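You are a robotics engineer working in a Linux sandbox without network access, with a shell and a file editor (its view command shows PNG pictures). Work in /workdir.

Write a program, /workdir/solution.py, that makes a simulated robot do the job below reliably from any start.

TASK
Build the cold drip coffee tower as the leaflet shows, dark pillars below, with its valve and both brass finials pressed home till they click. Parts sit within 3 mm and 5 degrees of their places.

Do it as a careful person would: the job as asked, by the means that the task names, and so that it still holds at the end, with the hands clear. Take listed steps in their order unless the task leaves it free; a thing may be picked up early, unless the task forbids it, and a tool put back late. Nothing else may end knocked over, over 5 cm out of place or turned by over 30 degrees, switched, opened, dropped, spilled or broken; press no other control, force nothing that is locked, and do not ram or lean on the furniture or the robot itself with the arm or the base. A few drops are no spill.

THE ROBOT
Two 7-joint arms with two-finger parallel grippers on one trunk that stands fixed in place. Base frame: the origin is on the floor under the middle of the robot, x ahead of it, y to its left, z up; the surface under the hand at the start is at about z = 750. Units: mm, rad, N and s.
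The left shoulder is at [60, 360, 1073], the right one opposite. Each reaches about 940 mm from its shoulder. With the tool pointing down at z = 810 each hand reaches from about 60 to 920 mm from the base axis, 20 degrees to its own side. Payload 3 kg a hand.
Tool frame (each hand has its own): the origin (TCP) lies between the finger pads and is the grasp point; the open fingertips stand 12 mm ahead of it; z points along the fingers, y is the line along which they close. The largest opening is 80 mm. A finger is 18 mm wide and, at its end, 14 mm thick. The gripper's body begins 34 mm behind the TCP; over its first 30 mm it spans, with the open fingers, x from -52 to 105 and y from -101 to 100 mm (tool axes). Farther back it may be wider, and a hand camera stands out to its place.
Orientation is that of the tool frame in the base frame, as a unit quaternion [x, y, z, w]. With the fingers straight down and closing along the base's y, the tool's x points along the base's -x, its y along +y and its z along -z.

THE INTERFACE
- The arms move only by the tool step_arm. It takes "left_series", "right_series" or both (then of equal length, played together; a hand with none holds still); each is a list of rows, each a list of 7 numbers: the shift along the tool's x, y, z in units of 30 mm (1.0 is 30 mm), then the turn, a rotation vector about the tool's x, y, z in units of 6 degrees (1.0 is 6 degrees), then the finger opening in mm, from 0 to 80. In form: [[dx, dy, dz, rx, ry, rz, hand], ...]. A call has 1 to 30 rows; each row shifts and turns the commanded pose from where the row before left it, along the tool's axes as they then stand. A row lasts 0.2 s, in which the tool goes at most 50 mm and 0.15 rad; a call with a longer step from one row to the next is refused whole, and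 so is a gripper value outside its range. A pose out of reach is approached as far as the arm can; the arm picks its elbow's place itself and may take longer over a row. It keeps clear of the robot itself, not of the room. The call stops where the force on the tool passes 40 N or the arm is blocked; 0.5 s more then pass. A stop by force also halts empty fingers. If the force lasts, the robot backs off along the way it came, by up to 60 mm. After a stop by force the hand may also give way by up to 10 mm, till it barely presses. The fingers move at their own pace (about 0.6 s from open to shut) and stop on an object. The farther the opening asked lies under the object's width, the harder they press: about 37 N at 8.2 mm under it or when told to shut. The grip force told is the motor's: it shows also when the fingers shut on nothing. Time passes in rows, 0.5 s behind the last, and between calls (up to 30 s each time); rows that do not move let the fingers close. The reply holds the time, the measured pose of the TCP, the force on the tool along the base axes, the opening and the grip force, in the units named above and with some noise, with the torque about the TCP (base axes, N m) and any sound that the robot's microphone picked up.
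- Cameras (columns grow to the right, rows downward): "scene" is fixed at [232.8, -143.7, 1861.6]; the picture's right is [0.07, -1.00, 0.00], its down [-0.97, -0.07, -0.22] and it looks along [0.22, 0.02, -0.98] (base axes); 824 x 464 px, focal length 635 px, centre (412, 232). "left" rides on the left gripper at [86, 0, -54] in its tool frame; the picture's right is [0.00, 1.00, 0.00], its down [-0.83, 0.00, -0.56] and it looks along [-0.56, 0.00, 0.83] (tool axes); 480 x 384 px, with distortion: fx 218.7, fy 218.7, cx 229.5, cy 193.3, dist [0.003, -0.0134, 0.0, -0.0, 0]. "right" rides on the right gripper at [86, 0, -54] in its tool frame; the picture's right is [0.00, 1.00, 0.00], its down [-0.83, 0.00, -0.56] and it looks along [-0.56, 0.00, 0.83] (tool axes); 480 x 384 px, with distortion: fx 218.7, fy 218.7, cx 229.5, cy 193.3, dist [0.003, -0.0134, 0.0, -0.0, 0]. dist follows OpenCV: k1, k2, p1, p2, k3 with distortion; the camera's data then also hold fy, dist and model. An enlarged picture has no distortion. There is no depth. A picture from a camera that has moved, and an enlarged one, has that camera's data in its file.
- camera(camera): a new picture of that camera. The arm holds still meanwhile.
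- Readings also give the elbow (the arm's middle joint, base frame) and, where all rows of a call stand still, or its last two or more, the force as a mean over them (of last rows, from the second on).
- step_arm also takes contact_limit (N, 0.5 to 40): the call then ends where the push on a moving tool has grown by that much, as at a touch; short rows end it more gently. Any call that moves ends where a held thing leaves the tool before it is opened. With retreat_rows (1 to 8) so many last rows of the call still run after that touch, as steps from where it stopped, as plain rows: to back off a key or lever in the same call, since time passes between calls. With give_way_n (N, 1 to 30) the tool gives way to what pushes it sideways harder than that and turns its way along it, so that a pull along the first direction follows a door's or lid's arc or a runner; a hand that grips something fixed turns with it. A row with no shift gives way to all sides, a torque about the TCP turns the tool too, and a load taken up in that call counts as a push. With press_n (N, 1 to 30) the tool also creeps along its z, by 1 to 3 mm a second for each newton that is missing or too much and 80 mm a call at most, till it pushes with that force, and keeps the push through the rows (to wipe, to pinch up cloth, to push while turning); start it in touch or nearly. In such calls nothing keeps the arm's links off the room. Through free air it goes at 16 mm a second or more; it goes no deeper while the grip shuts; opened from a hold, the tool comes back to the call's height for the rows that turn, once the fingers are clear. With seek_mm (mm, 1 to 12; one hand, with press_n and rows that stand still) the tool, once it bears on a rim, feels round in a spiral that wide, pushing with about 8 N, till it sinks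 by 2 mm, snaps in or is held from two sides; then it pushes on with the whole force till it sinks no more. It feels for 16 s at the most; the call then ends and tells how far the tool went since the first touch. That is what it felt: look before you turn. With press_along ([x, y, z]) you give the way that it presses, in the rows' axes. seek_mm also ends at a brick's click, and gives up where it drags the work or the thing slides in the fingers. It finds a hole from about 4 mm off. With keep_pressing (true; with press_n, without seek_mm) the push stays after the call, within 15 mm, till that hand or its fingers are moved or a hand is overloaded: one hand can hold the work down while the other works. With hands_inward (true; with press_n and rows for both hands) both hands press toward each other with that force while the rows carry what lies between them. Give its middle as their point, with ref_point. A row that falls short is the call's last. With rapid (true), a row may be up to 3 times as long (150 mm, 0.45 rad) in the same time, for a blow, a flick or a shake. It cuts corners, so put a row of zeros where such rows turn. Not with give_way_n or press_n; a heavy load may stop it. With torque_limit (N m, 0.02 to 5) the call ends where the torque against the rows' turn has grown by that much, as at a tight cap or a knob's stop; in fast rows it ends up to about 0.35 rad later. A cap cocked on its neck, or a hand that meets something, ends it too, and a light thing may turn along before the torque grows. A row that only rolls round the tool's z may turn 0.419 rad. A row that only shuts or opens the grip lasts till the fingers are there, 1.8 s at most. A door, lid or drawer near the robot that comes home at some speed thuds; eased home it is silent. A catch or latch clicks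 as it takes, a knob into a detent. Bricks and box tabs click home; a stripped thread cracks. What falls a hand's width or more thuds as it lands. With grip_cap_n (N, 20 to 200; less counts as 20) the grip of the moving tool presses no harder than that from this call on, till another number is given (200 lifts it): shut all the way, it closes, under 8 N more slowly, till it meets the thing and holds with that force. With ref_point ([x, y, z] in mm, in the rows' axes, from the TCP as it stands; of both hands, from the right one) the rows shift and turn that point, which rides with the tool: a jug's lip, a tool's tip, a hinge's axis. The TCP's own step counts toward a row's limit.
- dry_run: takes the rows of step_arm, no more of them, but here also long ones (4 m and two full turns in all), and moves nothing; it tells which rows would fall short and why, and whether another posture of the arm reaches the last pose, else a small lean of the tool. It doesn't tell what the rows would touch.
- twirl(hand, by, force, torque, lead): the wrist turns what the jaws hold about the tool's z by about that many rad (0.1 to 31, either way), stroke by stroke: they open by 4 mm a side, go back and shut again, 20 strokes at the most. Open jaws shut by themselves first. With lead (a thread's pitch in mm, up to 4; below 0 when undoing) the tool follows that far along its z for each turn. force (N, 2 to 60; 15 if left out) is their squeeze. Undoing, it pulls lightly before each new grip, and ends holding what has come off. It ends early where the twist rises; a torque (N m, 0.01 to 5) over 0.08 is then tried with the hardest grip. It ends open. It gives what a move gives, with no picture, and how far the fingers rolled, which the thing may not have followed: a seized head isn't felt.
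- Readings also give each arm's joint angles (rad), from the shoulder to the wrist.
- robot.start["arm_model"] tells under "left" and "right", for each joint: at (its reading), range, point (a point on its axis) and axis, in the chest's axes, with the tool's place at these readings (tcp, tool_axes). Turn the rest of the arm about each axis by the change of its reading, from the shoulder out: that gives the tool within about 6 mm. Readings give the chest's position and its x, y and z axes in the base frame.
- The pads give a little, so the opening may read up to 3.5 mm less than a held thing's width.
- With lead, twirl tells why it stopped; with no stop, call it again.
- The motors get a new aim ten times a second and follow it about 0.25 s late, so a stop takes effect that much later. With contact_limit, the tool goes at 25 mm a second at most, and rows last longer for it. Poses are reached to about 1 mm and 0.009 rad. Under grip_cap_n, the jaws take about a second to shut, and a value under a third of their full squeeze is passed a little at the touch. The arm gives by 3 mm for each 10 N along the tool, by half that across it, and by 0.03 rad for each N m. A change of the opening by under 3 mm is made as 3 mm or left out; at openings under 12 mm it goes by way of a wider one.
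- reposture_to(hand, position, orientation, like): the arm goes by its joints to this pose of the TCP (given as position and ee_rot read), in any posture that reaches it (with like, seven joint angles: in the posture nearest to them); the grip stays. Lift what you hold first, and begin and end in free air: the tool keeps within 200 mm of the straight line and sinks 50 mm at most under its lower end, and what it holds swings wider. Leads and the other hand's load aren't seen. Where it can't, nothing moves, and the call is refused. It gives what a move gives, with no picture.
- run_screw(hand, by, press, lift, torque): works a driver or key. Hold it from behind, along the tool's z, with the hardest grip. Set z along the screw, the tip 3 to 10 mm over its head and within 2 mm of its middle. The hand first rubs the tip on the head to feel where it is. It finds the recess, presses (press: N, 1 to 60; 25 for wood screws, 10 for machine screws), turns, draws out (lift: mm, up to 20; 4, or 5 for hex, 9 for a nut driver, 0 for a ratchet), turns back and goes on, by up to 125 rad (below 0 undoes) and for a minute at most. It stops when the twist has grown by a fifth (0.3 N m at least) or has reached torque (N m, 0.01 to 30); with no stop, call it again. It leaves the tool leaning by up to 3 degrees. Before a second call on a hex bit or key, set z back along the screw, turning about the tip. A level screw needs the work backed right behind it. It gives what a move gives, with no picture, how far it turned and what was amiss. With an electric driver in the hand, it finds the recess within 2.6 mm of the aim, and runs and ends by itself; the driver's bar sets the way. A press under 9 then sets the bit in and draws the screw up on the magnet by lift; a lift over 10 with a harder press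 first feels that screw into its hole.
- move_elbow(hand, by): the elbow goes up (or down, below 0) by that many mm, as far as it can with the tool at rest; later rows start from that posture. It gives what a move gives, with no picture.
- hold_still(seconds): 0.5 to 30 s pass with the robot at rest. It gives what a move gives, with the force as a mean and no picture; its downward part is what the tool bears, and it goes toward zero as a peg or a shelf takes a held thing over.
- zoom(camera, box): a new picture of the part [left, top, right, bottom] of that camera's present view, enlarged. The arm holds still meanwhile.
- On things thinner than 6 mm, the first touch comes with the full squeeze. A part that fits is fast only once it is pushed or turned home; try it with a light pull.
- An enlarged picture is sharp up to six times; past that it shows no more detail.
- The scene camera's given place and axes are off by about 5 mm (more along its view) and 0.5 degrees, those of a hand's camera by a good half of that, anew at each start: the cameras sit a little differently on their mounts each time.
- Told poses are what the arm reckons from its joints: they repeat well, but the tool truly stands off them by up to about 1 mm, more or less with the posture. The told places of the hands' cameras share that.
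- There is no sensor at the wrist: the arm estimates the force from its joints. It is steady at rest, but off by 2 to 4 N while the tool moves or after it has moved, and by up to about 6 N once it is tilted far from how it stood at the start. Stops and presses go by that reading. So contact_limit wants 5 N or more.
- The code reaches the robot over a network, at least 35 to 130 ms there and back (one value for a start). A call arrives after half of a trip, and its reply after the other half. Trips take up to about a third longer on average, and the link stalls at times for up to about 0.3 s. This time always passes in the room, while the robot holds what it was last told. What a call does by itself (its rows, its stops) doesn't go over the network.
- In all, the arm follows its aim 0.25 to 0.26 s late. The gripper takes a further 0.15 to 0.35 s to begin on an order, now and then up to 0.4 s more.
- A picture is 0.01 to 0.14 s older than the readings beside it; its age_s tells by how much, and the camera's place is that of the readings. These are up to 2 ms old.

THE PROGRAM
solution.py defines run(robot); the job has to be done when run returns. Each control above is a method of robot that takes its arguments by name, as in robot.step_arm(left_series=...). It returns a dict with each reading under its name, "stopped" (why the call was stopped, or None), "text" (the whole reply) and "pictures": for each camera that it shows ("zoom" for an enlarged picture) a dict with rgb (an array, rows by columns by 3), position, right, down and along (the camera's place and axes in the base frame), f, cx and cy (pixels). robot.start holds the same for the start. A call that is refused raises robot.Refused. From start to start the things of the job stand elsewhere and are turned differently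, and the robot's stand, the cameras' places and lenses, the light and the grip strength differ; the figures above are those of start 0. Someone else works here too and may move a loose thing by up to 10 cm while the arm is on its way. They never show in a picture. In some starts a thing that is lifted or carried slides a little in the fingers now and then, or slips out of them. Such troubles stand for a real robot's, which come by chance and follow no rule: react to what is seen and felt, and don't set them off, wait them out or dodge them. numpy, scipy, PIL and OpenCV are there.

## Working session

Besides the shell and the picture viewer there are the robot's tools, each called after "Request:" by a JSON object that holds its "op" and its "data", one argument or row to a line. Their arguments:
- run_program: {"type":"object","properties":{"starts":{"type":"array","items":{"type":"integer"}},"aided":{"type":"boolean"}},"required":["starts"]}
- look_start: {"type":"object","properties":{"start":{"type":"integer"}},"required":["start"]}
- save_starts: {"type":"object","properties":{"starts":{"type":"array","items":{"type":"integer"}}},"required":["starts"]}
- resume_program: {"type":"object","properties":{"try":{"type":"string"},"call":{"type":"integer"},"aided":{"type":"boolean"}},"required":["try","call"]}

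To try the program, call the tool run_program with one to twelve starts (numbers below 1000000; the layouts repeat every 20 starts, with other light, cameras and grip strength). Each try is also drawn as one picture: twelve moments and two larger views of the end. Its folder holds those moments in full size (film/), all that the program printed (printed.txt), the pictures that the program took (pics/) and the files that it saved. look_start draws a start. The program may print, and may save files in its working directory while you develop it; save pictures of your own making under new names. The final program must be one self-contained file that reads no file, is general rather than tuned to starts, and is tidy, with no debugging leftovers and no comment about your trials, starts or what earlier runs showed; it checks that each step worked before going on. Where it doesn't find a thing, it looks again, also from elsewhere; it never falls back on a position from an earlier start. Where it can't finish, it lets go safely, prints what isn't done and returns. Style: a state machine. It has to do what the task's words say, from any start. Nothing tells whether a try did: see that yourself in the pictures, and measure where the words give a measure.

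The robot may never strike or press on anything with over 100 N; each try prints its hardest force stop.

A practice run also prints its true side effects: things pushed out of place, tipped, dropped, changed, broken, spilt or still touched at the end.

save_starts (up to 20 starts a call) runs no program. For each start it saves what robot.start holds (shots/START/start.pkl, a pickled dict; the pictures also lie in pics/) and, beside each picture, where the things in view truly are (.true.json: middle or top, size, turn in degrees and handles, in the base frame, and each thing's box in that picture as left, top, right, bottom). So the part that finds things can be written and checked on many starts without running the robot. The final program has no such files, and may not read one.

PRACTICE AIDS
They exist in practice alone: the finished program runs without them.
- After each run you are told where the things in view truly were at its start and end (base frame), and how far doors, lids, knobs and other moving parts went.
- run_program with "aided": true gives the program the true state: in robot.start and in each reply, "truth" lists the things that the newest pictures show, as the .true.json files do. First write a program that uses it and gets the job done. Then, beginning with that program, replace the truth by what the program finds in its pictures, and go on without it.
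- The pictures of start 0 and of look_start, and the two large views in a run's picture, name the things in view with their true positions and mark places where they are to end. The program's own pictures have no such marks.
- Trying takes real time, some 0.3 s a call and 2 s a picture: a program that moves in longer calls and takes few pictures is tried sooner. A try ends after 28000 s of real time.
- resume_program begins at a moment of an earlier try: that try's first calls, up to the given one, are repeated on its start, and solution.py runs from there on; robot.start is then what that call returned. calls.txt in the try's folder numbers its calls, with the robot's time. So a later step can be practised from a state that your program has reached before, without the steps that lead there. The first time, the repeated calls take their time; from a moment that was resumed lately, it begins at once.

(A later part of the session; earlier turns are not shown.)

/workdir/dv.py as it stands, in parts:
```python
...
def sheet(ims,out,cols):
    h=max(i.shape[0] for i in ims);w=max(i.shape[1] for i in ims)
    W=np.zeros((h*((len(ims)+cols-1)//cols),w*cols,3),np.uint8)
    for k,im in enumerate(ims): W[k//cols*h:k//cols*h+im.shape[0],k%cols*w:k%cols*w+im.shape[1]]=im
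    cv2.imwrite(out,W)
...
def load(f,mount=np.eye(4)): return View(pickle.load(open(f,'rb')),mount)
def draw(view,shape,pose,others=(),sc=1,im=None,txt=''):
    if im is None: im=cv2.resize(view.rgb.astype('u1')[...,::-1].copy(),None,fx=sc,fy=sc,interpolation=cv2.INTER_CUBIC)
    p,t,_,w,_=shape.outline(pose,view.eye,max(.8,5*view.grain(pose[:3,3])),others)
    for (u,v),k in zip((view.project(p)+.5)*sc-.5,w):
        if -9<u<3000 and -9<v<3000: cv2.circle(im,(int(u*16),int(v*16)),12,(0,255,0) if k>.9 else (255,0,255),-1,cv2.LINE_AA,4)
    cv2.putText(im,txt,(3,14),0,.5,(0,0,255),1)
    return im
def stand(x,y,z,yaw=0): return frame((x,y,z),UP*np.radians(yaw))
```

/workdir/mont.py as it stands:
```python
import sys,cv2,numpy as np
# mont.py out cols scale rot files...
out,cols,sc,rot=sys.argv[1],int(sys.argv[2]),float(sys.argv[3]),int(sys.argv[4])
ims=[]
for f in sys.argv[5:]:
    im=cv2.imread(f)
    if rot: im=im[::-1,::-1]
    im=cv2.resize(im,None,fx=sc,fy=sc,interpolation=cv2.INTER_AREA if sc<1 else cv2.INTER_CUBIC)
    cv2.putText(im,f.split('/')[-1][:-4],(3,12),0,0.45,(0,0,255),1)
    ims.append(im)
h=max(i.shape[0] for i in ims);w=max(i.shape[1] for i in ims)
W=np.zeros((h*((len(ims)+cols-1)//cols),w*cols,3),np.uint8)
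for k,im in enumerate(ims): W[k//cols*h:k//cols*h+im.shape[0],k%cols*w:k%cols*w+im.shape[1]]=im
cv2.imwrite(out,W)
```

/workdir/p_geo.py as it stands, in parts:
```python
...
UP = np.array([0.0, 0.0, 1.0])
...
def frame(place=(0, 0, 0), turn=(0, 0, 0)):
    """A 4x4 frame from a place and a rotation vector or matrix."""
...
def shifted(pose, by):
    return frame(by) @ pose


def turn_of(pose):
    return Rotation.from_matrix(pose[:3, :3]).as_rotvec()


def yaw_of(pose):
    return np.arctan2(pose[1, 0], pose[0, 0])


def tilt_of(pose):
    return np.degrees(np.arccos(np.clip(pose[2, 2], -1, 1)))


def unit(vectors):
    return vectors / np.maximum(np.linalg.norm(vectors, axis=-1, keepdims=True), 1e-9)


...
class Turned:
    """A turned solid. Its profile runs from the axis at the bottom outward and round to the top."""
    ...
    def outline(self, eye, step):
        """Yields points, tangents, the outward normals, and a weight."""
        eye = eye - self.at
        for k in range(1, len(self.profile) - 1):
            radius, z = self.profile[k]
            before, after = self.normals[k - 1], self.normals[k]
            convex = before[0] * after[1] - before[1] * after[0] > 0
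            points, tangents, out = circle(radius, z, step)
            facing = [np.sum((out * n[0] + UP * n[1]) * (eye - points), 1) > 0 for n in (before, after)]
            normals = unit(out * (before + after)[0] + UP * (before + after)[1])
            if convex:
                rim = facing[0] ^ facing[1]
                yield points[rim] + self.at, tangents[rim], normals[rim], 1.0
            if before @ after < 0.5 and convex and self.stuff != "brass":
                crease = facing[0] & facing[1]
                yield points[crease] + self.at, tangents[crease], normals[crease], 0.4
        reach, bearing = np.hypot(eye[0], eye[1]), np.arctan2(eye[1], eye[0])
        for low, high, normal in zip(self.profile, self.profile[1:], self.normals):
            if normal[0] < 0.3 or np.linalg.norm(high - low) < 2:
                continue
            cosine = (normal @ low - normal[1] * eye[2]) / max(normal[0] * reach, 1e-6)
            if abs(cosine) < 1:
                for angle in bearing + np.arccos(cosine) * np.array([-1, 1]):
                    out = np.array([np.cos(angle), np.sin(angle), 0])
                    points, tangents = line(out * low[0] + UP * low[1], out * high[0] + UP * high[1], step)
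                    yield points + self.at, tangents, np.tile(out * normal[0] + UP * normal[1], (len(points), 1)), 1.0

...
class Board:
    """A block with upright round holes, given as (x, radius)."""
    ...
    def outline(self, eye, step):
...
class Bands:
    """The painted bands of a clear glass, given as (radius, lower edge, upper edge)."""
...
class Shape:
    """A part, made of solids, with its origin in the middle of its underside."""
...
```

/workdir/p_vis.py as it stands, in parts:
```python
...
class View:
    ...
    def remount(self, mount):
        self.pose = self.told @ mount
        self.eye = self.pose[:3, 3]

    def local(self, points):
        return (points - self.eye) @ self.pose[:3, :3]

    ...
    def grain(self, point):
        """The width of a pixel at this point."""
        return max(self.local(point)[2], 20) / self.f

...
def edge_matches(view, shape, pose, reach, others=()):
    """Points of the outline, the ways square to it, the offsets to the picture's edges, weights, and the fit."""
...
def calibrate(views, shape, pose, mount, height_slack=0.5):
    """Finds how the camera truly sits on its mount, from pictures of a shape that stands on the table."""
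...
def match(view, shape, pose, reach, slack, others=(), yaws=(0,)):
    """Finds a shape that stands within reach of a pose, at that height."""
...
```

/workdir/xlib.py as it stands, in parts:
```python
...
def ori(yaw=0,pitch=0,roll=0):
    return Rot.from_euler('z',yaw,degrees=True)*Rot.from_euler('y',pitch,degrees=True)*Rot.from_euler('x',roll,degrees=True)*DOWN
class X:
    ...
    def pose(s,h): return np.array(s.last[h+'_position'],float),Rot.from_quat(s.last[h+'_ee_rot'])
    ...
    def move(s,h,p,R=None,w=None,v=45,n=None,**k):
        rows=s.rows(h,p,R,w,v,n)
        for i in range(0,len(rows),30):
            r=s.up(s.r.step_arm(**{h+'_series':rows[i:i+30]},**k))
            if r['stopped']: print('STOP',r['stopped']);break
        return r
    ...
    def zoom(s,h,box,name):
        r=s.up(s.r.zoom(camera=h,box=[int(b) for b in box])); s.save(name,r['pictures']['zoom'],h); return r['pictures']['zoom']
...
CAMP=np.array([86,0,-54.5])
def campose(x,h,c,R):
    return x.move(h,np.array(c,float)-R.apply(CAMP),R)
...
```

View /workdir/v/a.png

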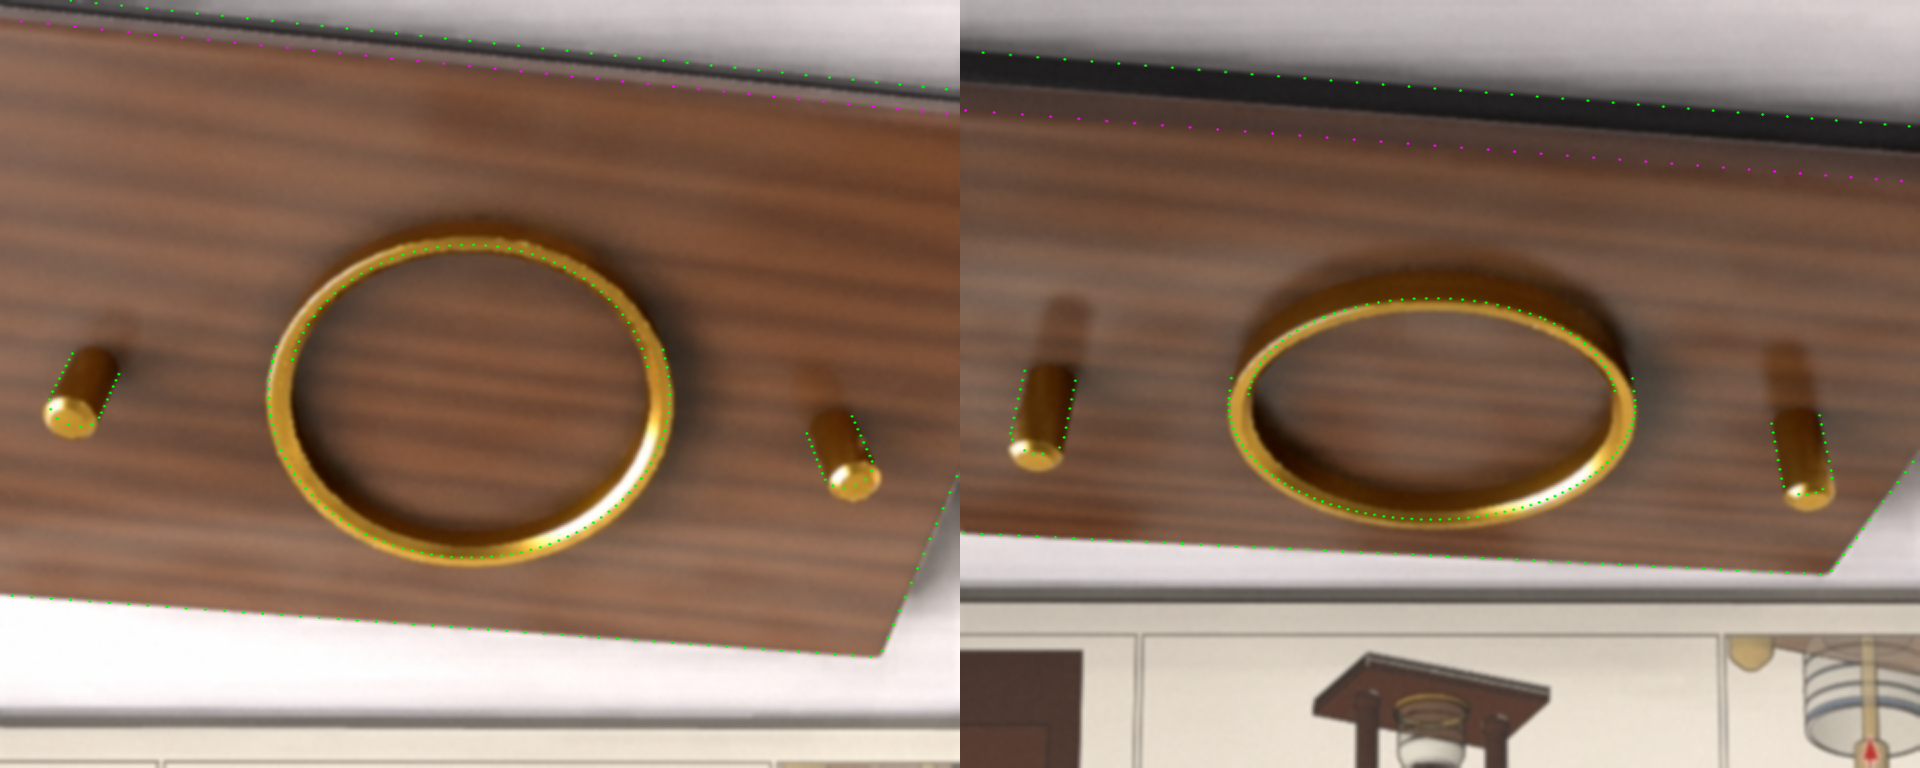

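```bash
cd /workdir; sed -i 's/if before @ after < 0.5 and convex and self.stuff != "brass":/if before @ after < 0.75 and convex:/' p_geo.py
cat >> dv.py <<'E'
from scipy.spatial import cKDTree
def dimfit(build,dims,groups,mounts,fitmount=False,iters=(1.5,1.0,.7,.5,.5),sig=1.5,perview=0.25,zs=.3):
    """groups: list of dict(pose,views=[(view,hand)],others); dims: dict"""
    names=list(dims); d0=np.array([dims[n] for n in names],float); d=d0.copy(); hands=list(mounts)
    nv=sum(len(g['views']) for g in groups)
    for g in groups: g['z0']=g['pose'][2,3]; g['off']=[np.zeros(3) for v in g['views']]
    for reach in iters:
        N=len(d)+6*len(hands)+6*len(groups)+3*nv; A=np.zeros((N,N)); b=np.zeros(N)
        sh=build(**dict(zip(names,d))); shs=[build(**dict(zip(names,d+.05*e))) for e in np.eye(len(d))]
        k=len(d)+6*len(hands)+6*len(groups); fits=[]
        def prior(i,s,val): A[i,i]+=1/s**2; b[i]-=val/s**2
        for i in range(len(d)): prior(i,sig,d[i]-d0[i])
        for hi,h in enumerate(hands):
            m=np.r_[mounts[h][:3,3],turn_of(mounts[h])]
            for j in range(6): prior(len(d)+6*hi+j,*(((4,.01)[j//3],m[j]) if fitmount else (1e-5,0)))
        for gi,g in enumerate(groups):
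            o=len(d)+6*len(hands)+6*gi; t=np.cross(UP,g['pose'][:3,2]); ts=g.get('ts',.002)
            for j,(s,v) in enumerate(((50,0),(50,0),(g.get('zs',zs),g['pose'][2,3]-g['z0']),(ts,t[0]),(ts,t[1]),(.5,0))): prior(o+j,s,v)
            for vi,(v,h) in enumerate(g['views']):
                v.remount(mounts[h]); pose=shifted(g['pose'],g['off'][vi]); oth=g.get('others',())
                P,W,off,tr,f=edge_matches(v,sh,pose,reach,oth); fits.append(f)
                J=np.zeros((len(P),N)); 
                if len(P):
                  tt=np.cross(W,unit(P-v.eye))
                  for i,s2 in enumerate(shs):
                    Q=s2.outline(pose,v.eye,max(.8,5*v.grain(pose[:3,3])),oth)[0]
                    dist,ix=cKDTree(Q).query(P); dd=np.sum((Q[ix]-P)*W,1)/.05
                    J[:,i]=np.where((dist<1.5)&(abs(dd)<1.6),dd,0)
                own=W@v.pose[:3,:3]; hi=hands.index(h)
                J[:,len(d)+6*hi:len(d)+6*hi+6]=np.hstack([-own,-np.cross(v.local(P),own)])
                J[:,o:o+6]=np.hstack([W,np.cross(P-pose[:3,3],W)]); J[:,k:k+3]=W
                A+=4*J.T@(J*tr[:,None]); b+=4*J.T@(tr*off)
                for j in range(3): prior(k+j,perview,g['off'][vi][j])
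                k+=3
        s=np.linalg.solve(A,b); d+=s[:len(d)]; sd=np.sqrt(np.diag(np.linalg.inv(A)))
        for hi,h in enumerate(hands): q=s[len(d)+6*hi:][:6]; mounts[h]=mounts[h]@frame(q[:3],q[3:])
        k=len(d)+6*len(hands)+6*len(groups)
        for gi,g in enumerate(groups):
            q=s[len(d)+6*len(hands)+6*gi:][:6]; g['pose']=frame(g['pose'][:3,3]+q[:3],frame(turn=q[3:])[:3,:3]@g['pose'][:3,:3])
            for vi in range(len(g['views'])): g['off'][vi]+=s[k:k+3]; k+=3
    print(' '.join(f'{n}={x:.2f}({e:.2f})' for n,x,e in zip(names,d,sd)),'| fit',np.round(fits,2))
    for g in groups: print('  pose',g['pose'][:3,3].round(2),'yaw %.2f tilt %.2f'%(np.degrees(yaw_of(g['pose'])),tilt_of(g['pose'])),'off rms',np.std(g['off'],0).round(2))
    return build(**dict(zip(names,d)))
E
cat > t2.py <<'E'
from dv import *
r='runs/005_start0/'
M=pickle.load(open('m0.pkl','rb'))
def build(top,lx,ly,lo,ro,rh,ri,ri2,rl,px,pr,pc,pz):
    pg=lambda x:Turned("brass", [(pr, top), (pr, pz), (pc, 32), (0, 32)], (x, 0))
    return Shape(Board("wood", (-lx, -ly, lo), (lx, ly, top)),Turned("brass", [(ro, top), (ro, rh), (ri2, rh), (ri, rl), (ri, top)]),pg(-px),pg(px))
G=[dict(pose=stand(611.3,-44.3,750,-95.6),views=[(load(r+f'{h}_foot_{k}.pkl'),h) for k in range(11)],zs=3) for h in ('left','right')]
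sh=dimfit(build,dict(top=15.5,lx=88,ly=56,lo=4,ro=33,rh=22,ri=30,ri2=31.7,rl=20,px=62,pr=4,pc=2.8,pz=30.8),G,M,True,iters=(2,2,1.5,1.5,1,.7,.7,.5))
for h in M: print(h,M[h][:3,3].round(2),np.degrees(turn_of(M[h])).round(3))
pickle.dump(M,open('m0b.pkl','wb'))
g=G[0]
sheet([draw(g['views'][k][0],sh,shifted(g['pose'],g['off'][k]),sc=2)[100:620] for k in (1,8)],'v/a.png',2)
E
time python3 t2.py
```

```text
top=15.99(0.08) lx=87.67(0.16) ly=55.70(0.10) lo=4.13(0.11) ro=33.11(0.06) rh=23.07(0.06) ri=29.54(0.06) ri2=31.19(0.06) rl=21.29(0.07) px=62.03(0.11) pr=3.71(0.02) pc=4.02(0.03) pz=30.80(1.50) | fit [0.95 0.97 0.94 0.95 0.95 0.94 0.96 0.96 0.92 0.86 0.91 0.95 0.95 0.97
 0.98 0.95 0.97 0.97 0.97 0.95 0.93 0.93]
  pose [611.7  -43.92 749.71] yaw -95.45 tilt 0.17 off rms [0.17 0.15 0.16]
  pose [610.8  -45.23 749.12] yaw -95.47 tilt 0.03 off rms [0.15 0.19 0.18]
left [ 0.28 -0.79  2.64] [ 0.042  0.229 -0.162]
right [1.75 1.05 1.53] [-0.211 -0.14   0.248]
real	0m6.978s
user	0m13.109s
sys	0m0.141s
```

View /workdir/v/a.png

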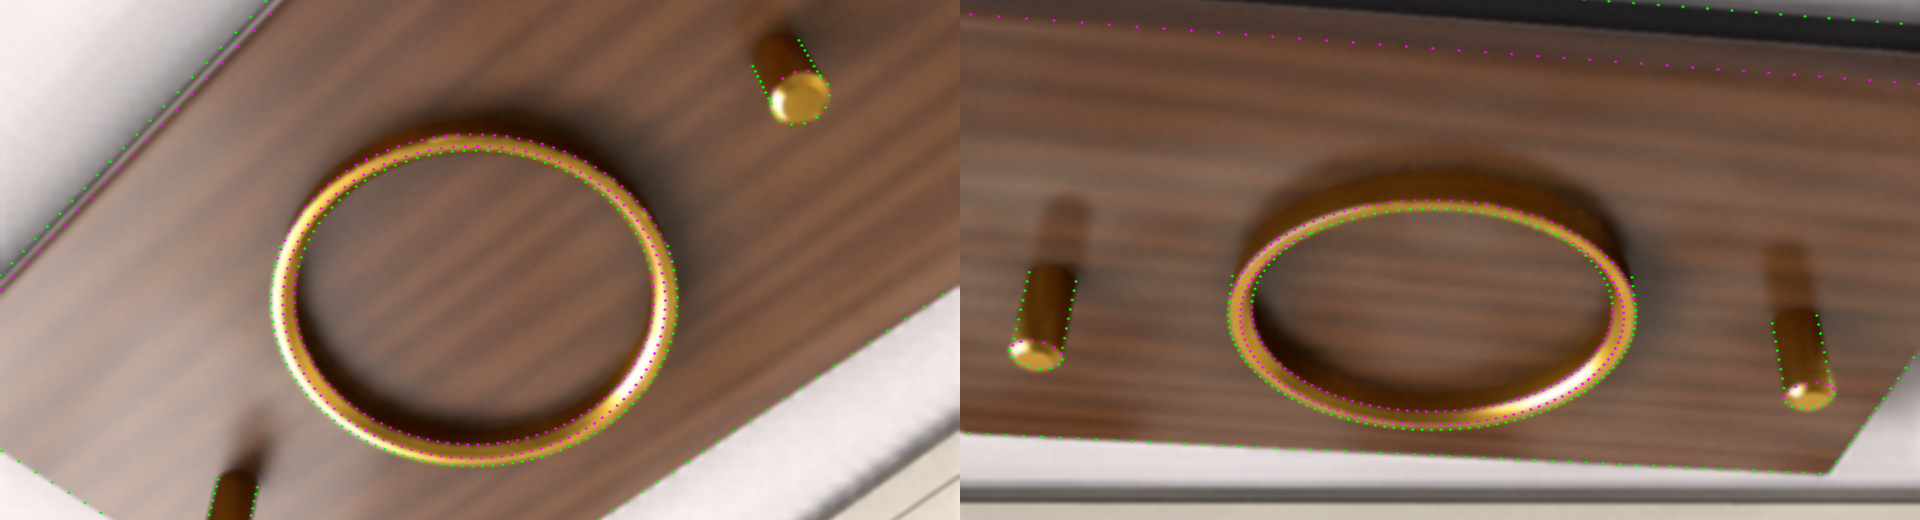

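```bash
cd /workdir; cat xlib.py > solution.py; cat >> solution.py <<'E'
def run(robot):
    x=X(robot)
    T=robot.start['truth']
    g=lambda n,i=0: np.array([t for t in T if n in t['name']][i]['centre'])
    seen={}
    def note():
        for t in x.truth: seen[(t['name'],tuple(t['centre']))]=t
    F=g('foot')
    def view(h,P,yaw,pitch,d,size,name):
        R=ori(yaw,pitch); ax=R.apply([-0.562,0,0.827])
        r=campose(x,h,np.array(P)-d*ax,R)
        p,Rr=x.pose(h)
        e=np.array(P)-d*ax-R.apply(CAMP)-p
        if np.linalg.norm(e)>1.5: print(name,'err',e.round(1),(R.inv()*Rr).as_rotvec().round(3))
        hh=max(32,218.7*size/d/2)
        x.zoom(h,[230-hh*1.25,193-hh,230+hh*1.25,193+hh],name); note()
    x.move('right',[420,-450,1100])
    for h,o in (('left','right'),('right','left')):
        s=1 if h=='left' else -1
        x.move(h,[F[0],F[1],1000],ori())
        k=0
        for yaw,pitch,d in ((0,0,170),(-50,0,170),(-100,0,170),(40,0,170),(0,0,280),(-80,0,280),(0,20,180),(-60,20,180),(0,-20,200),(-60,-20,200)):
            view(h,F,yaw*s,pitch,d,120,f'{h}_foot_{k}'); k+=1
        if h=='left':
            pg=F+[62*np.cos(np.radians(85)),62*np.sin(np.radians(85)),8]
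            for k,(yaw,pitch,d) in enumerate(((0,0,150),(-60,0,150),(-30,20,150),(0,-25,150),(-40,-25,150))):
                view(h,pg,yaw,pitch,d,40,f'{h}_peg_{k}')
        x.move(h,[F[0]-100,F[1],1050],ori())
        if h=='left':
            L=[('valve',g('spreader')+[2,64,36],100,240),('fin',g('finial',1),45,200),('spreader',g('spreader'),60,230),('pale',g('pale',1),110,240),('dark',g('dark',1),125,240),('deck',g('deck',1),130,230)]
        else:
            L=[(n.split()[-1],g(n),90,200) for n in ('carafe','catcher','cylinder','filter','water tank','cover')]
        for n,P,size,d in L:
            for k,(yaw,pitch) in enumerate(((0,0),(-50,0),(50,0),(0,-18),(-30,20))):
                view(h,P,yaw,pitch,d,size,f'{h}_{n}_{k}')
            x.move(h,[P[0]-50,P[1],1000],ori())
        if h=='left':
            for k,P in enumerate(([700,380,800],[700,560,850])):
              view(h,P,0,0,400,300,f'clut{k}'); view(h,P,0,-15,400,300,f'clutb{k}')
        x.move(h,[420,s*450,1100],ori())
    for t in seen.values():
        if t['name'] not in [q['name'] for q in T]: print(t['name'],t['centre'],t['size'],t['yaw'])
E
```

```text
(no output)
```

Request:
{"op": "run_program", "data": {
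  "starts": [10],
  "aided": true
}}

```text
start 10: the program ran to its end; ended at 246 s after 197 calls; force stops 0; side effects: none; picture: runs/006_start10/film.png
truly, at the start (base frame, mm): drip tower foot middle [658.0, -1.0, 766.0], turned -95.0 degrees; tower deck middle [606.0, 368.0, 766.0], turned -91.0 degrees; tower deck middle [522.0, 369.0, 766.0], turned -91.0 degrees; long dark pillar middle [608.0, 252.0, 812.0], turned -91.0 degrees; long dark pillar middle [607.0, 188.0, 812.0], turned -91.0 degrees; short pale pillar middle [542.0, 253.0, 802.0], turned -91.0 degrees; short pale pillar middle [541.0, 189.0, 802.0], turned -91.0 degrees; white drip spreader middle [467.0, 194.0, 762.0], turned -91.0 degrees; glass carafe middle [575.0, -241.0, 786.0], turned -88.0 degrees; black drip catcher middle [471.0, -246.0, 762.0], turned -88.0 degrees; glass brew cylinder middle [579.0, -341.0, 782.0], turned -88.0 degrees; steel coffee filter middle [475.0, -346.0, 778.0], turned -88.0 degrees; glass water tank middle [583.0, -445.0, 785.0], turned -88.0 degrees; wooden tank cover middle [479.0, -450.0, 765.0], turned -88.0 degrees; brass finial middle [456.0, 420.0, 767.0], turned -91.0 degrees; brass finial middle [455.0, 358.0, 767.0], turned -91.0 degrees
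truly, at the end (base frame, mm): drip tower foot middle [658.0, -1.0, 766.0], turned -95.0 degrees; tower deck middle [606.0, 368.0, 766.0], turned -91.0 degrees; tower deck middle [522.0, 369.0, 766.0], turned -91.0 degrees; long dark pillar middle [608.0, 252.0, 812.0], turned -91.0 degrees; long dark pillar middle [607.0, 188.0, 812.0], turned -91.0 degrees; short pale pillar middle [542.0, 253.0, 802.0], turned -91.0 degrees; short pale pillar middle [541.0, 189.0, 802.0], turned -91.0 degrees; white drip spreader middle [467.0, 194.0, 762.0], turned -91.0 degrees; glass carafe middle [575.0, -241.0, 786.0], turned -88.0 degrees; black drip catcher middle [471.0, -246.0, 762.0], turned -88.0 degrees; glass brew cylinder middle [579.0, -341.0, 782.0], turned -88.0 degrees; steel coffee filter middle [475.0, -346.0, 778.0], turned -88.0 degrees; glass water tank middle [583.0, -445.0, 785.0], turned -88.0 degrees; wooden tank cover middle [479.0, -450.0, 765.0], turned -88.0 degrees; brass finial middle [456.0, 420.0, 767.0], turned -91.0 degrees; brass finial middle [455.0, 358.0, 767.0], turned -91.0 degrees
left_foot_0 err [-1.1  1.2 -0.5] [0. 0. 0.]
left_peg_0 err [ 1.5 -0.2  0.8] [-0.002  0.004 -0.004]
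left_peg_1 err [-1.6  0.1 -0.4] [0.005 0.001 0.009]
left_valve_0 err [-0.9  1.2  1.2] [ 0.002  0.    -0.006]
left_fin_0 err [ 0.2 -0.5 -1.5] [-0.004  0.004  0.004]
left_spreader_0 err [ 1.  -0.5  1.2] [-0.008  0.01   0.004]
left_deck_0 err [ 1.6 -0.2  1. ] [ 0.006 -0.002  0.002]
right_foot_0 err [ 0.3 -0.5  1.5] [ 0.     0.    -0.002]
right_foot_5 err [ 1.4 -0.3  0.5] [-0.003  0.003 -0.006]
right_catcher_3 err [ 1.3 -0.7  0.1] [ 0.009 -0.005  0.005]
right_tank_0 err [0.4 1.  1.1] [0.    0.006 0.002]
```

```bash
cd /workdir/runs/006_start10; python3 ../../mont.py ../../v/a.png 4 0.9 1 left_peg_0.png left_peg_3.png right_cover_3.png right_tank_0.png right_cylinder_0.png right_filter_0.png clut0.png clutb1.png
```

```text
(no output)
```

View /workdir/v/a.png

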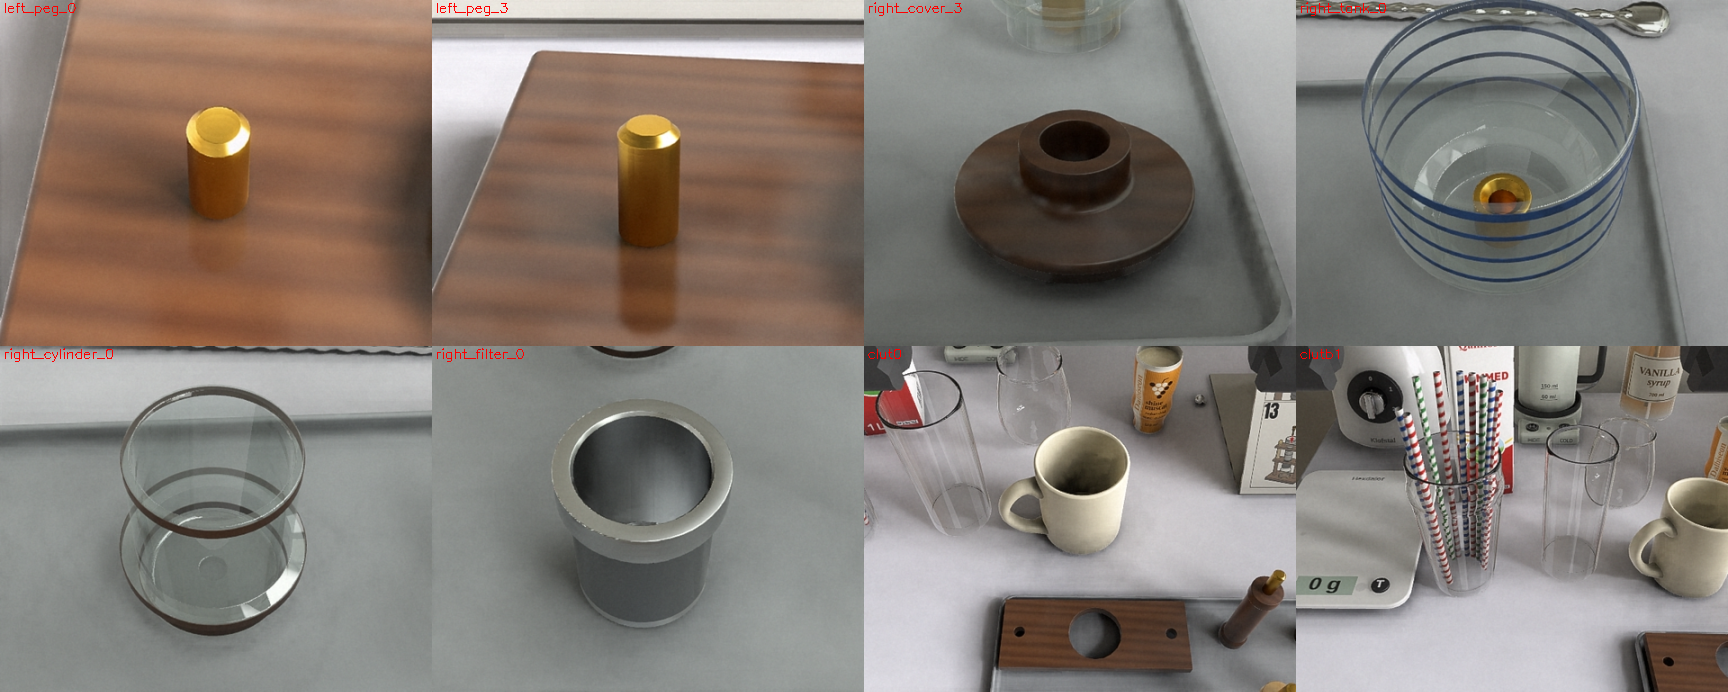

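```bash
cd /workdir; cat > t2.py <<'E'
from dv import *
r='runs/006_start10/'
def build(top,lx,ly,lo,ro,rh,ri,ri2,rl,px,pr,pc,pz):
    pg=lambda x:Turned("brass", [(pr, top), (pr, pz), (pc, 32), (0, 32)], (x, 0))
    return Shape(Board("wood", (-lx, -ly, lo), (lx, ly, top)),Turned("brass", [(ro, top), (ro, rh), (ri2, rh), (ri, rl), (ri, top)]),pg(-px),pg(px))
d=dict(top=15.5,lx=87.7,ly=55.7,lo=3.6,ro=33,rh=22.5,ri=29.6,ri2=31.2,rl=20.8,px=62,pr=4,pc=2.7,pz=30.6)
M={};G=[]
for h in ('left','right'):
    V=[load(r+f'{h}_foot_{k}.pkl') for k in range(10)]
    pose,M[h]=calibrate(V,build(**d),stand(658,-1,750,-95),np.eye(4),2)
    if h=='left': V+=[load(r+f'{h}_peg_{k}.pkl') for k in range(5)]
    G.append(dict(pose=pose,views=[(v,h) for v in V],zs=3))
sh=dimfit(build,d,G,M,True,iters=(1.5,1,.7,.7,.5,.5),sig=.5)
for h in M: print(h,M[h][:3,3].round(2),np.degrees(turn_of(M[h])).round(3))
pickle.dump(M,open('m10.pkl','wb'))
g=G[0]
ims=[draw(g['views'][k][0],sh,shifted(g['pose'],g['off'][k]),sc=1) for k in (10,13)]
def go(name,h,P,build,d,yaw=0,show=(0,),**k):
    V=[load(r+f'{h}_{name}_{k}.pkl',M[h]) for k in range(5)]
    p,f=match(V[0],build(**d),stand(*P,yaw),5,[9,9,.3,0,0,.1*(yaw!=0)])
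    g=dict(pose=p,views=[(v,h) for v in V],zs=.7); g.update(k); print(name,P)
    sh=dimfit(build,d,[g],M,sig=1,perview=.2)
    for k in show: ims.append(draw(V[k],sh,shifted(g['pose'],g['off'][k]),txt=name))
def pil(H):
    return lambda R,r,a,b,c,d,L,pr,pc,pz: Shape(Turned('wood', [(0, 0), (R, 0), (R, a), (r, b), (r, L - d), (R, L - c), (R, L), (0, L)]), Turned("brass", [(pr, L), (pr, H-pz), (pc, H), (0, H)]))
go('dark','left',(607,188,754),pil(116),dict(R=11,r=10,a=8,b=11,c=10,d=13,L=94,pr=4,pc=2.7,pz=1.4),show=(3,))
go('pale','left',(541,189,754),pil(96),dict(R=11,r=10,a=8,b=11,c=10,d=13,L=74,pr=4,pc=2.7,pz=1.4),show=(3,))
go('deck','left',(522,369,761),lambda lx,ly,t,px,r,R:Shape(Board("wood", (-lx, -ly, 10-t), (lx, ly, 10), [(-px, r), (0, R), (px, r)])),dict(lx=76,ly=28.5,t=10,px=62,r=4.7,R=21.5),-91)
go('valve','left',(469,258,754),lambda r,z,R,c,c2,H:Shape(Turned("brass", [(r, 16), (r, z), (R-c, z), (R, z+c), (R, H-c2), (R-c2, H), (0, H)])),dict(r=3.5,z=66,R=7.8,c=1,c2=1,H=86),zs=.1,ts=.05,show=(3,))
go('fin','left',(455,358,754),lambda a,b,c,d,e,f,g,h,i,j:Shape(Turned("brass", [(0, 0), (a, 0), (a, b), (c, d), (e, f), (e, g), (h, i),(j, 27), (0, 27)])),dict(a=10,b=2.5,c=8.3,d=5.5,e=10.5,f=10,g=19.5,h=8.5,i=23.5,j=3.5),show=(3,))
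go('spreader','left',(467,194,754),lambda a,b,R,r,z,r2,z2:Shape(Turned("white", [(0, 0), (a, 0), (a, b), (R, b), (R, 16), (r, 16), (r, z),(r2, z), (r2, z2), (0, z2)])),dict(a=15.7,b=6,R=21,r=17.8,z=7,r2=14,z2=2))
go('carafe','right',(575,-241,754),lambda R,r,a,b,c,t,lo,hi:Shape(Bands("paint", [(R,a,a+t), (R,b,b+t), (R,c,c+t), (r,lo,hi)])),dict(R=29.2,r=23.2,a=13,b=25.3,c=37.8,t=1.5,lo=60.3,hi=63.5),zs=.1)
go('cylinder','right',(579,-341,754),lambda r0,R,r,a,b,c,d,lo,hi:Shape(Bands("paint", [(r0,a,b), (R,c,d),(r,lo,hi)])),dict(r0=21.2,R=25.2,r=21.2,a=2,b=5,c=14,d=17,lo=52.5,hi=55.5),zs=.1)
go('tank','right',(583,-445,754),lambda R,a,b,c,t,lo,hi,s,z0,z1,s1,s2,z2:Shape(Bands("paint", [(R,a,a+t), (R,b,b+t), (R,c,c+t), (R,lo,hi)]),Turned("brass", [(0, z0), (s, z0), (s,z1), (s1,z1), (s2,z2), (s2, 4), (0, 4)])),dict(R=31.2,a=30,b=40,c=50,t=1.5,lo=58.3,hi=61.5,s=7.8,z0=2,z1=18,s1=6,s2=4,z2=16),zs=.1)
go('catcher','right',(471,-246,754),lambda a,b,R,r,c,z:Shape(Turned("black", [(c, 0), (a, 0), (a, b), (R, b), (R, 16), (r, 16), (c, z), (c, 0)])),dict(a=20,b=6,R=25,r=22,c=5,z=2))
go('filter','right',(475,-346,754),lambda a,b,R,r,r2,c:Shape(Turned("steel", [(0, 0), (a, 0), (a, b), (R, b), (R, 49), (r2, 49), (r,49-c),(r, 2), (0, 2)])),dict(a=18,b=39,R=21,r=16.3,r2=17.3,c=1))
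go('cover','right',(479,-450,754),lambda h,a,b,R,c,k,d:Shape(Turned("wood", [(h, 0), (a, 0), (a, b), (R, b), (R, c), (k, d), (k, 23), (h, 23), (h, 0)])),dict(h=8.5,a=27,b=5,R=31,c=9,k=14,d=13),show=(0,3))
mug=lambda R,r,H:Shape(Turned('w',[(0,0),(R,0),(R,H),(r,H),(r,5),(0,5)]))
V=[load(r+f+'.pkl',M['left']) for f in ('clut0','clutb0','clutb1')]
best=max((match(V[0],mug(41,37,H),stand(750,390,750),40,[9,9,.1,0,0,0])+(H,) for H in (80,90,100,110)),key=lambda q:q[1])
g=dict(pose=best[0],views=[(v,'left') for v in V]); sh=dimfit(mug,dict(R=41,r=37,H=best[2]),[g],M,sig=5,iters=(5,4,3,2,1)); ims.append(draw(V[0],sh,g['pose']))
sheet(ims,'v/a.png',4)
E
time python3 t2.py
```

```text
top=15.04(0.08) lx=87.66(0.13) ly=55.64(0.08) lo=2.85(0.13) ro=33.01(0.05) rh=21.97(0.06) ri=29.43(0.05) ri2=31.04(0.05) rl=19.61(0.13) px=62.02(0.08) pr=3.85(0.02) pc=2.77(0.04) pz=30.90(0.11) | fit [0.98 0.97 0.98 0.96 0.96 0.97 0.97 0.96 0.97 0.95 0.98 0.96 0.98 0.99
 0.94 0.97 0.98 0.98 0.98 0.96 0.98 0.97 0.99 0.97 0.92]
  pose [657.87  -1.82 751.41] yaw -95.36 tilt 0.16 off rms [0.15 0.12 0.17]
  pose [657.2   -0.91 749.51] yaw -95.21 tilt 0.05 off rms [0.13 0.12 0.22]
left [-0.8   1.93 -3.25] [ 0.18   0.214 -0.179]
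right [-1.04  1.66  3.24] [-0.079 -0.036 -0.117]
dark (607, 188, 754)
R=10.76(0.04) r=9.28(0.03) a=9.08(0.59) b=11.00(1.00) c=9.20(0.43) d=12.62(0.70) L=92.09(0.18) pr=3.78(0.05) pc=2.75(0.13) pz=1.10(0.24) | fit [0.97 0.95 0.94 0.83 0.87]
  pose [607.03 186.97 754.92] yaw -4.29 tilt 0.06 off rms [0.08 0.14 0.04]
pale (541, 189, 754)
R=10.94(0.04) r=9.50(0.04) a=8.68(0.47) b=11.00(1.00) c=9.19(0.37) d=12.51(0.61) L=71.97(0.17) pr=3.86(0.04) pc=2.78(0.13) pz=1.09(0.22) | fit [0.97 0.95 0.96 0.98 0.88]
  pose [541.1  187.91 754.74] yaw -4.96 tilt 0.07 off rms [0.09 0.08 0.05]
deck (522, 369, 761)
lx=76.09(0.09) ly=28.41(0.05) t=9.80(0.08) px=62.15(0.09) r=4.32(0.05) R=21.55(0.04) | fit [0.97 0.98 0.96 0.99 0.89]
  pose [521.79 368.33 761.59] yaw -90.91 tilt 0.15 off rms [0.1  0.09 0.15]
valve (469, 258, 754)
r=3.34(0.03) z=66.55(0.63) R=7.77(0.04) c=1.60(0.65) c2=1.00(0.08) H=87.03(0.23) | fit [0.98 0.97 0.97 0.99 0.96]
  pose [468.02 256.83 753.99] yaw 0.06 tilt 0.13 off rms [0.06 0.07 0.03]
fin (455, 358, 754)
a=9.78(0.06) b=3.10(0.50) c=8.18(0.44) d=5.52(0.89) e=10.28(0.04) f=10.44(0.27) g=20.02(0.24) h=8.98(0.35) i=22.48(0.50) j=4.16(0.09) | fit [0.96 0.94 0.96 0.95 0.93]
  pose [455.52 357.32 755.17] yaw 0.32 tilt 0.04 off rms [0.04 0.2  0.06]
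spreader (467, 194, 754)
a=14.61(0.15) b=7.15(0.11) R=20.99(0.03) r=18.00(0.04) z=7.02(0.20) r2=14.16(0.10) z2=2.00(1.00) | fit [0.86 0.88 0.86 0.84 0.77]
  pose [467.13 192.83 754.69] yaw -0.68 tilt 0.04 off rms [0.06 0.13 0.06]
carafe (575, -241, 754)
R=29.05(0.04) r=23.03(0.04) a=14.29(0.24) b=26.30(0.23) c=38.31(0.22) t=1.69(0.05) lo=60.34(0.20) hi=63.37(0.20) | fit [0.98 0.97 0.96 0.95 0.9 ]
  pose [ 574.1 -241.5  753.2] yaw 6.40 tilt 0.12 off rms [0.08 0.19 0.04]
cylinder (579, -341, 754)
r0=21.09(0.04) R=25.10(0.04) r=21.08(0.04) a=2.97(0.25) b=6.05(0.24) c=14.41(0.23) d=17.65(0.23) lo=52.04(0.20) hi=55.09(0.20) | fit [0.93 0.93 0.9  0.98 0.97]
  pose [ 578.42 -341.39  753.4 ] yaw 5.64 tilt 0.09 off rms [0.12 0.2  0.08]
tank (583, -445, 754)
R=31.03(0.04) a=30.47(0.21) b=40.48(0.20) c=50.48(0.19) t=1.68(0.04) lo=58.48(0.19) hi=61.57(0.19) s=7.83(0.04) z0=3.73(0.30) z1=18.35(0.24) s1=5.96(0.09) s2=3.81(0.22) z2=15.44(0.54) | fit [0.97 0.96 0.97 0.94 0.98]
  pose [ 582.52 -445.02  753.16] yaw 1.55 tilt 0.07 off rms [0.05 0.12 0.2 ]
catcher (471, -246, 754)
a=18.56(0.21) b=7.29(0.14) R=24.84(0.04) r=22.00(1.00) c=4.70(0.09) z=2.13(0.22) | fit [0.96 0.96 0.94 0.94 0.94]
  pose [ 470.05 -245.85  753.72] yaw -3.26 tilt 0.03 off rms [0.04 0.09 0.08]
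filter (475, -346, 754)
a=17.87(0.05) b=39.82(0.13) R=20.83(0.04) r=16.56(0.12) r2=16.72(0.05) c=0.79(0.69) | fit [0.88 0.93 0.85 0.85 0.93]
  pose [ 474.49 -345.76  753.65] yaw 16.61 tilt 0.17 off rms [0.09 0.11 0.1 ]
cover (479, -450, 754)
h=8.73(0.05) a=26.66(0.19) b=4.71(0.16) R=30.73(0.05) c=9.80(0.10) k=13.85(0.04) d=13.00(1.00) | fit [0.87 0.87 0.88 0.87 0.97]
  pose [ 478.49 -449.68  753.53] yaw -14.10 tilt 0.09 off rms [0.08 0.04 0.09]
R=39.68(0.07) r=37.91(0.11) H=90.34(0.23) | fit [0.78 0.68 0.42]
  pose [732.17 377.63 750.18] yaw -26.93 tilt 0.38 off rms [0.33 0.41 0.25]
real	0m15.146s
user	0m20.717s
sys	0m0.497s
```

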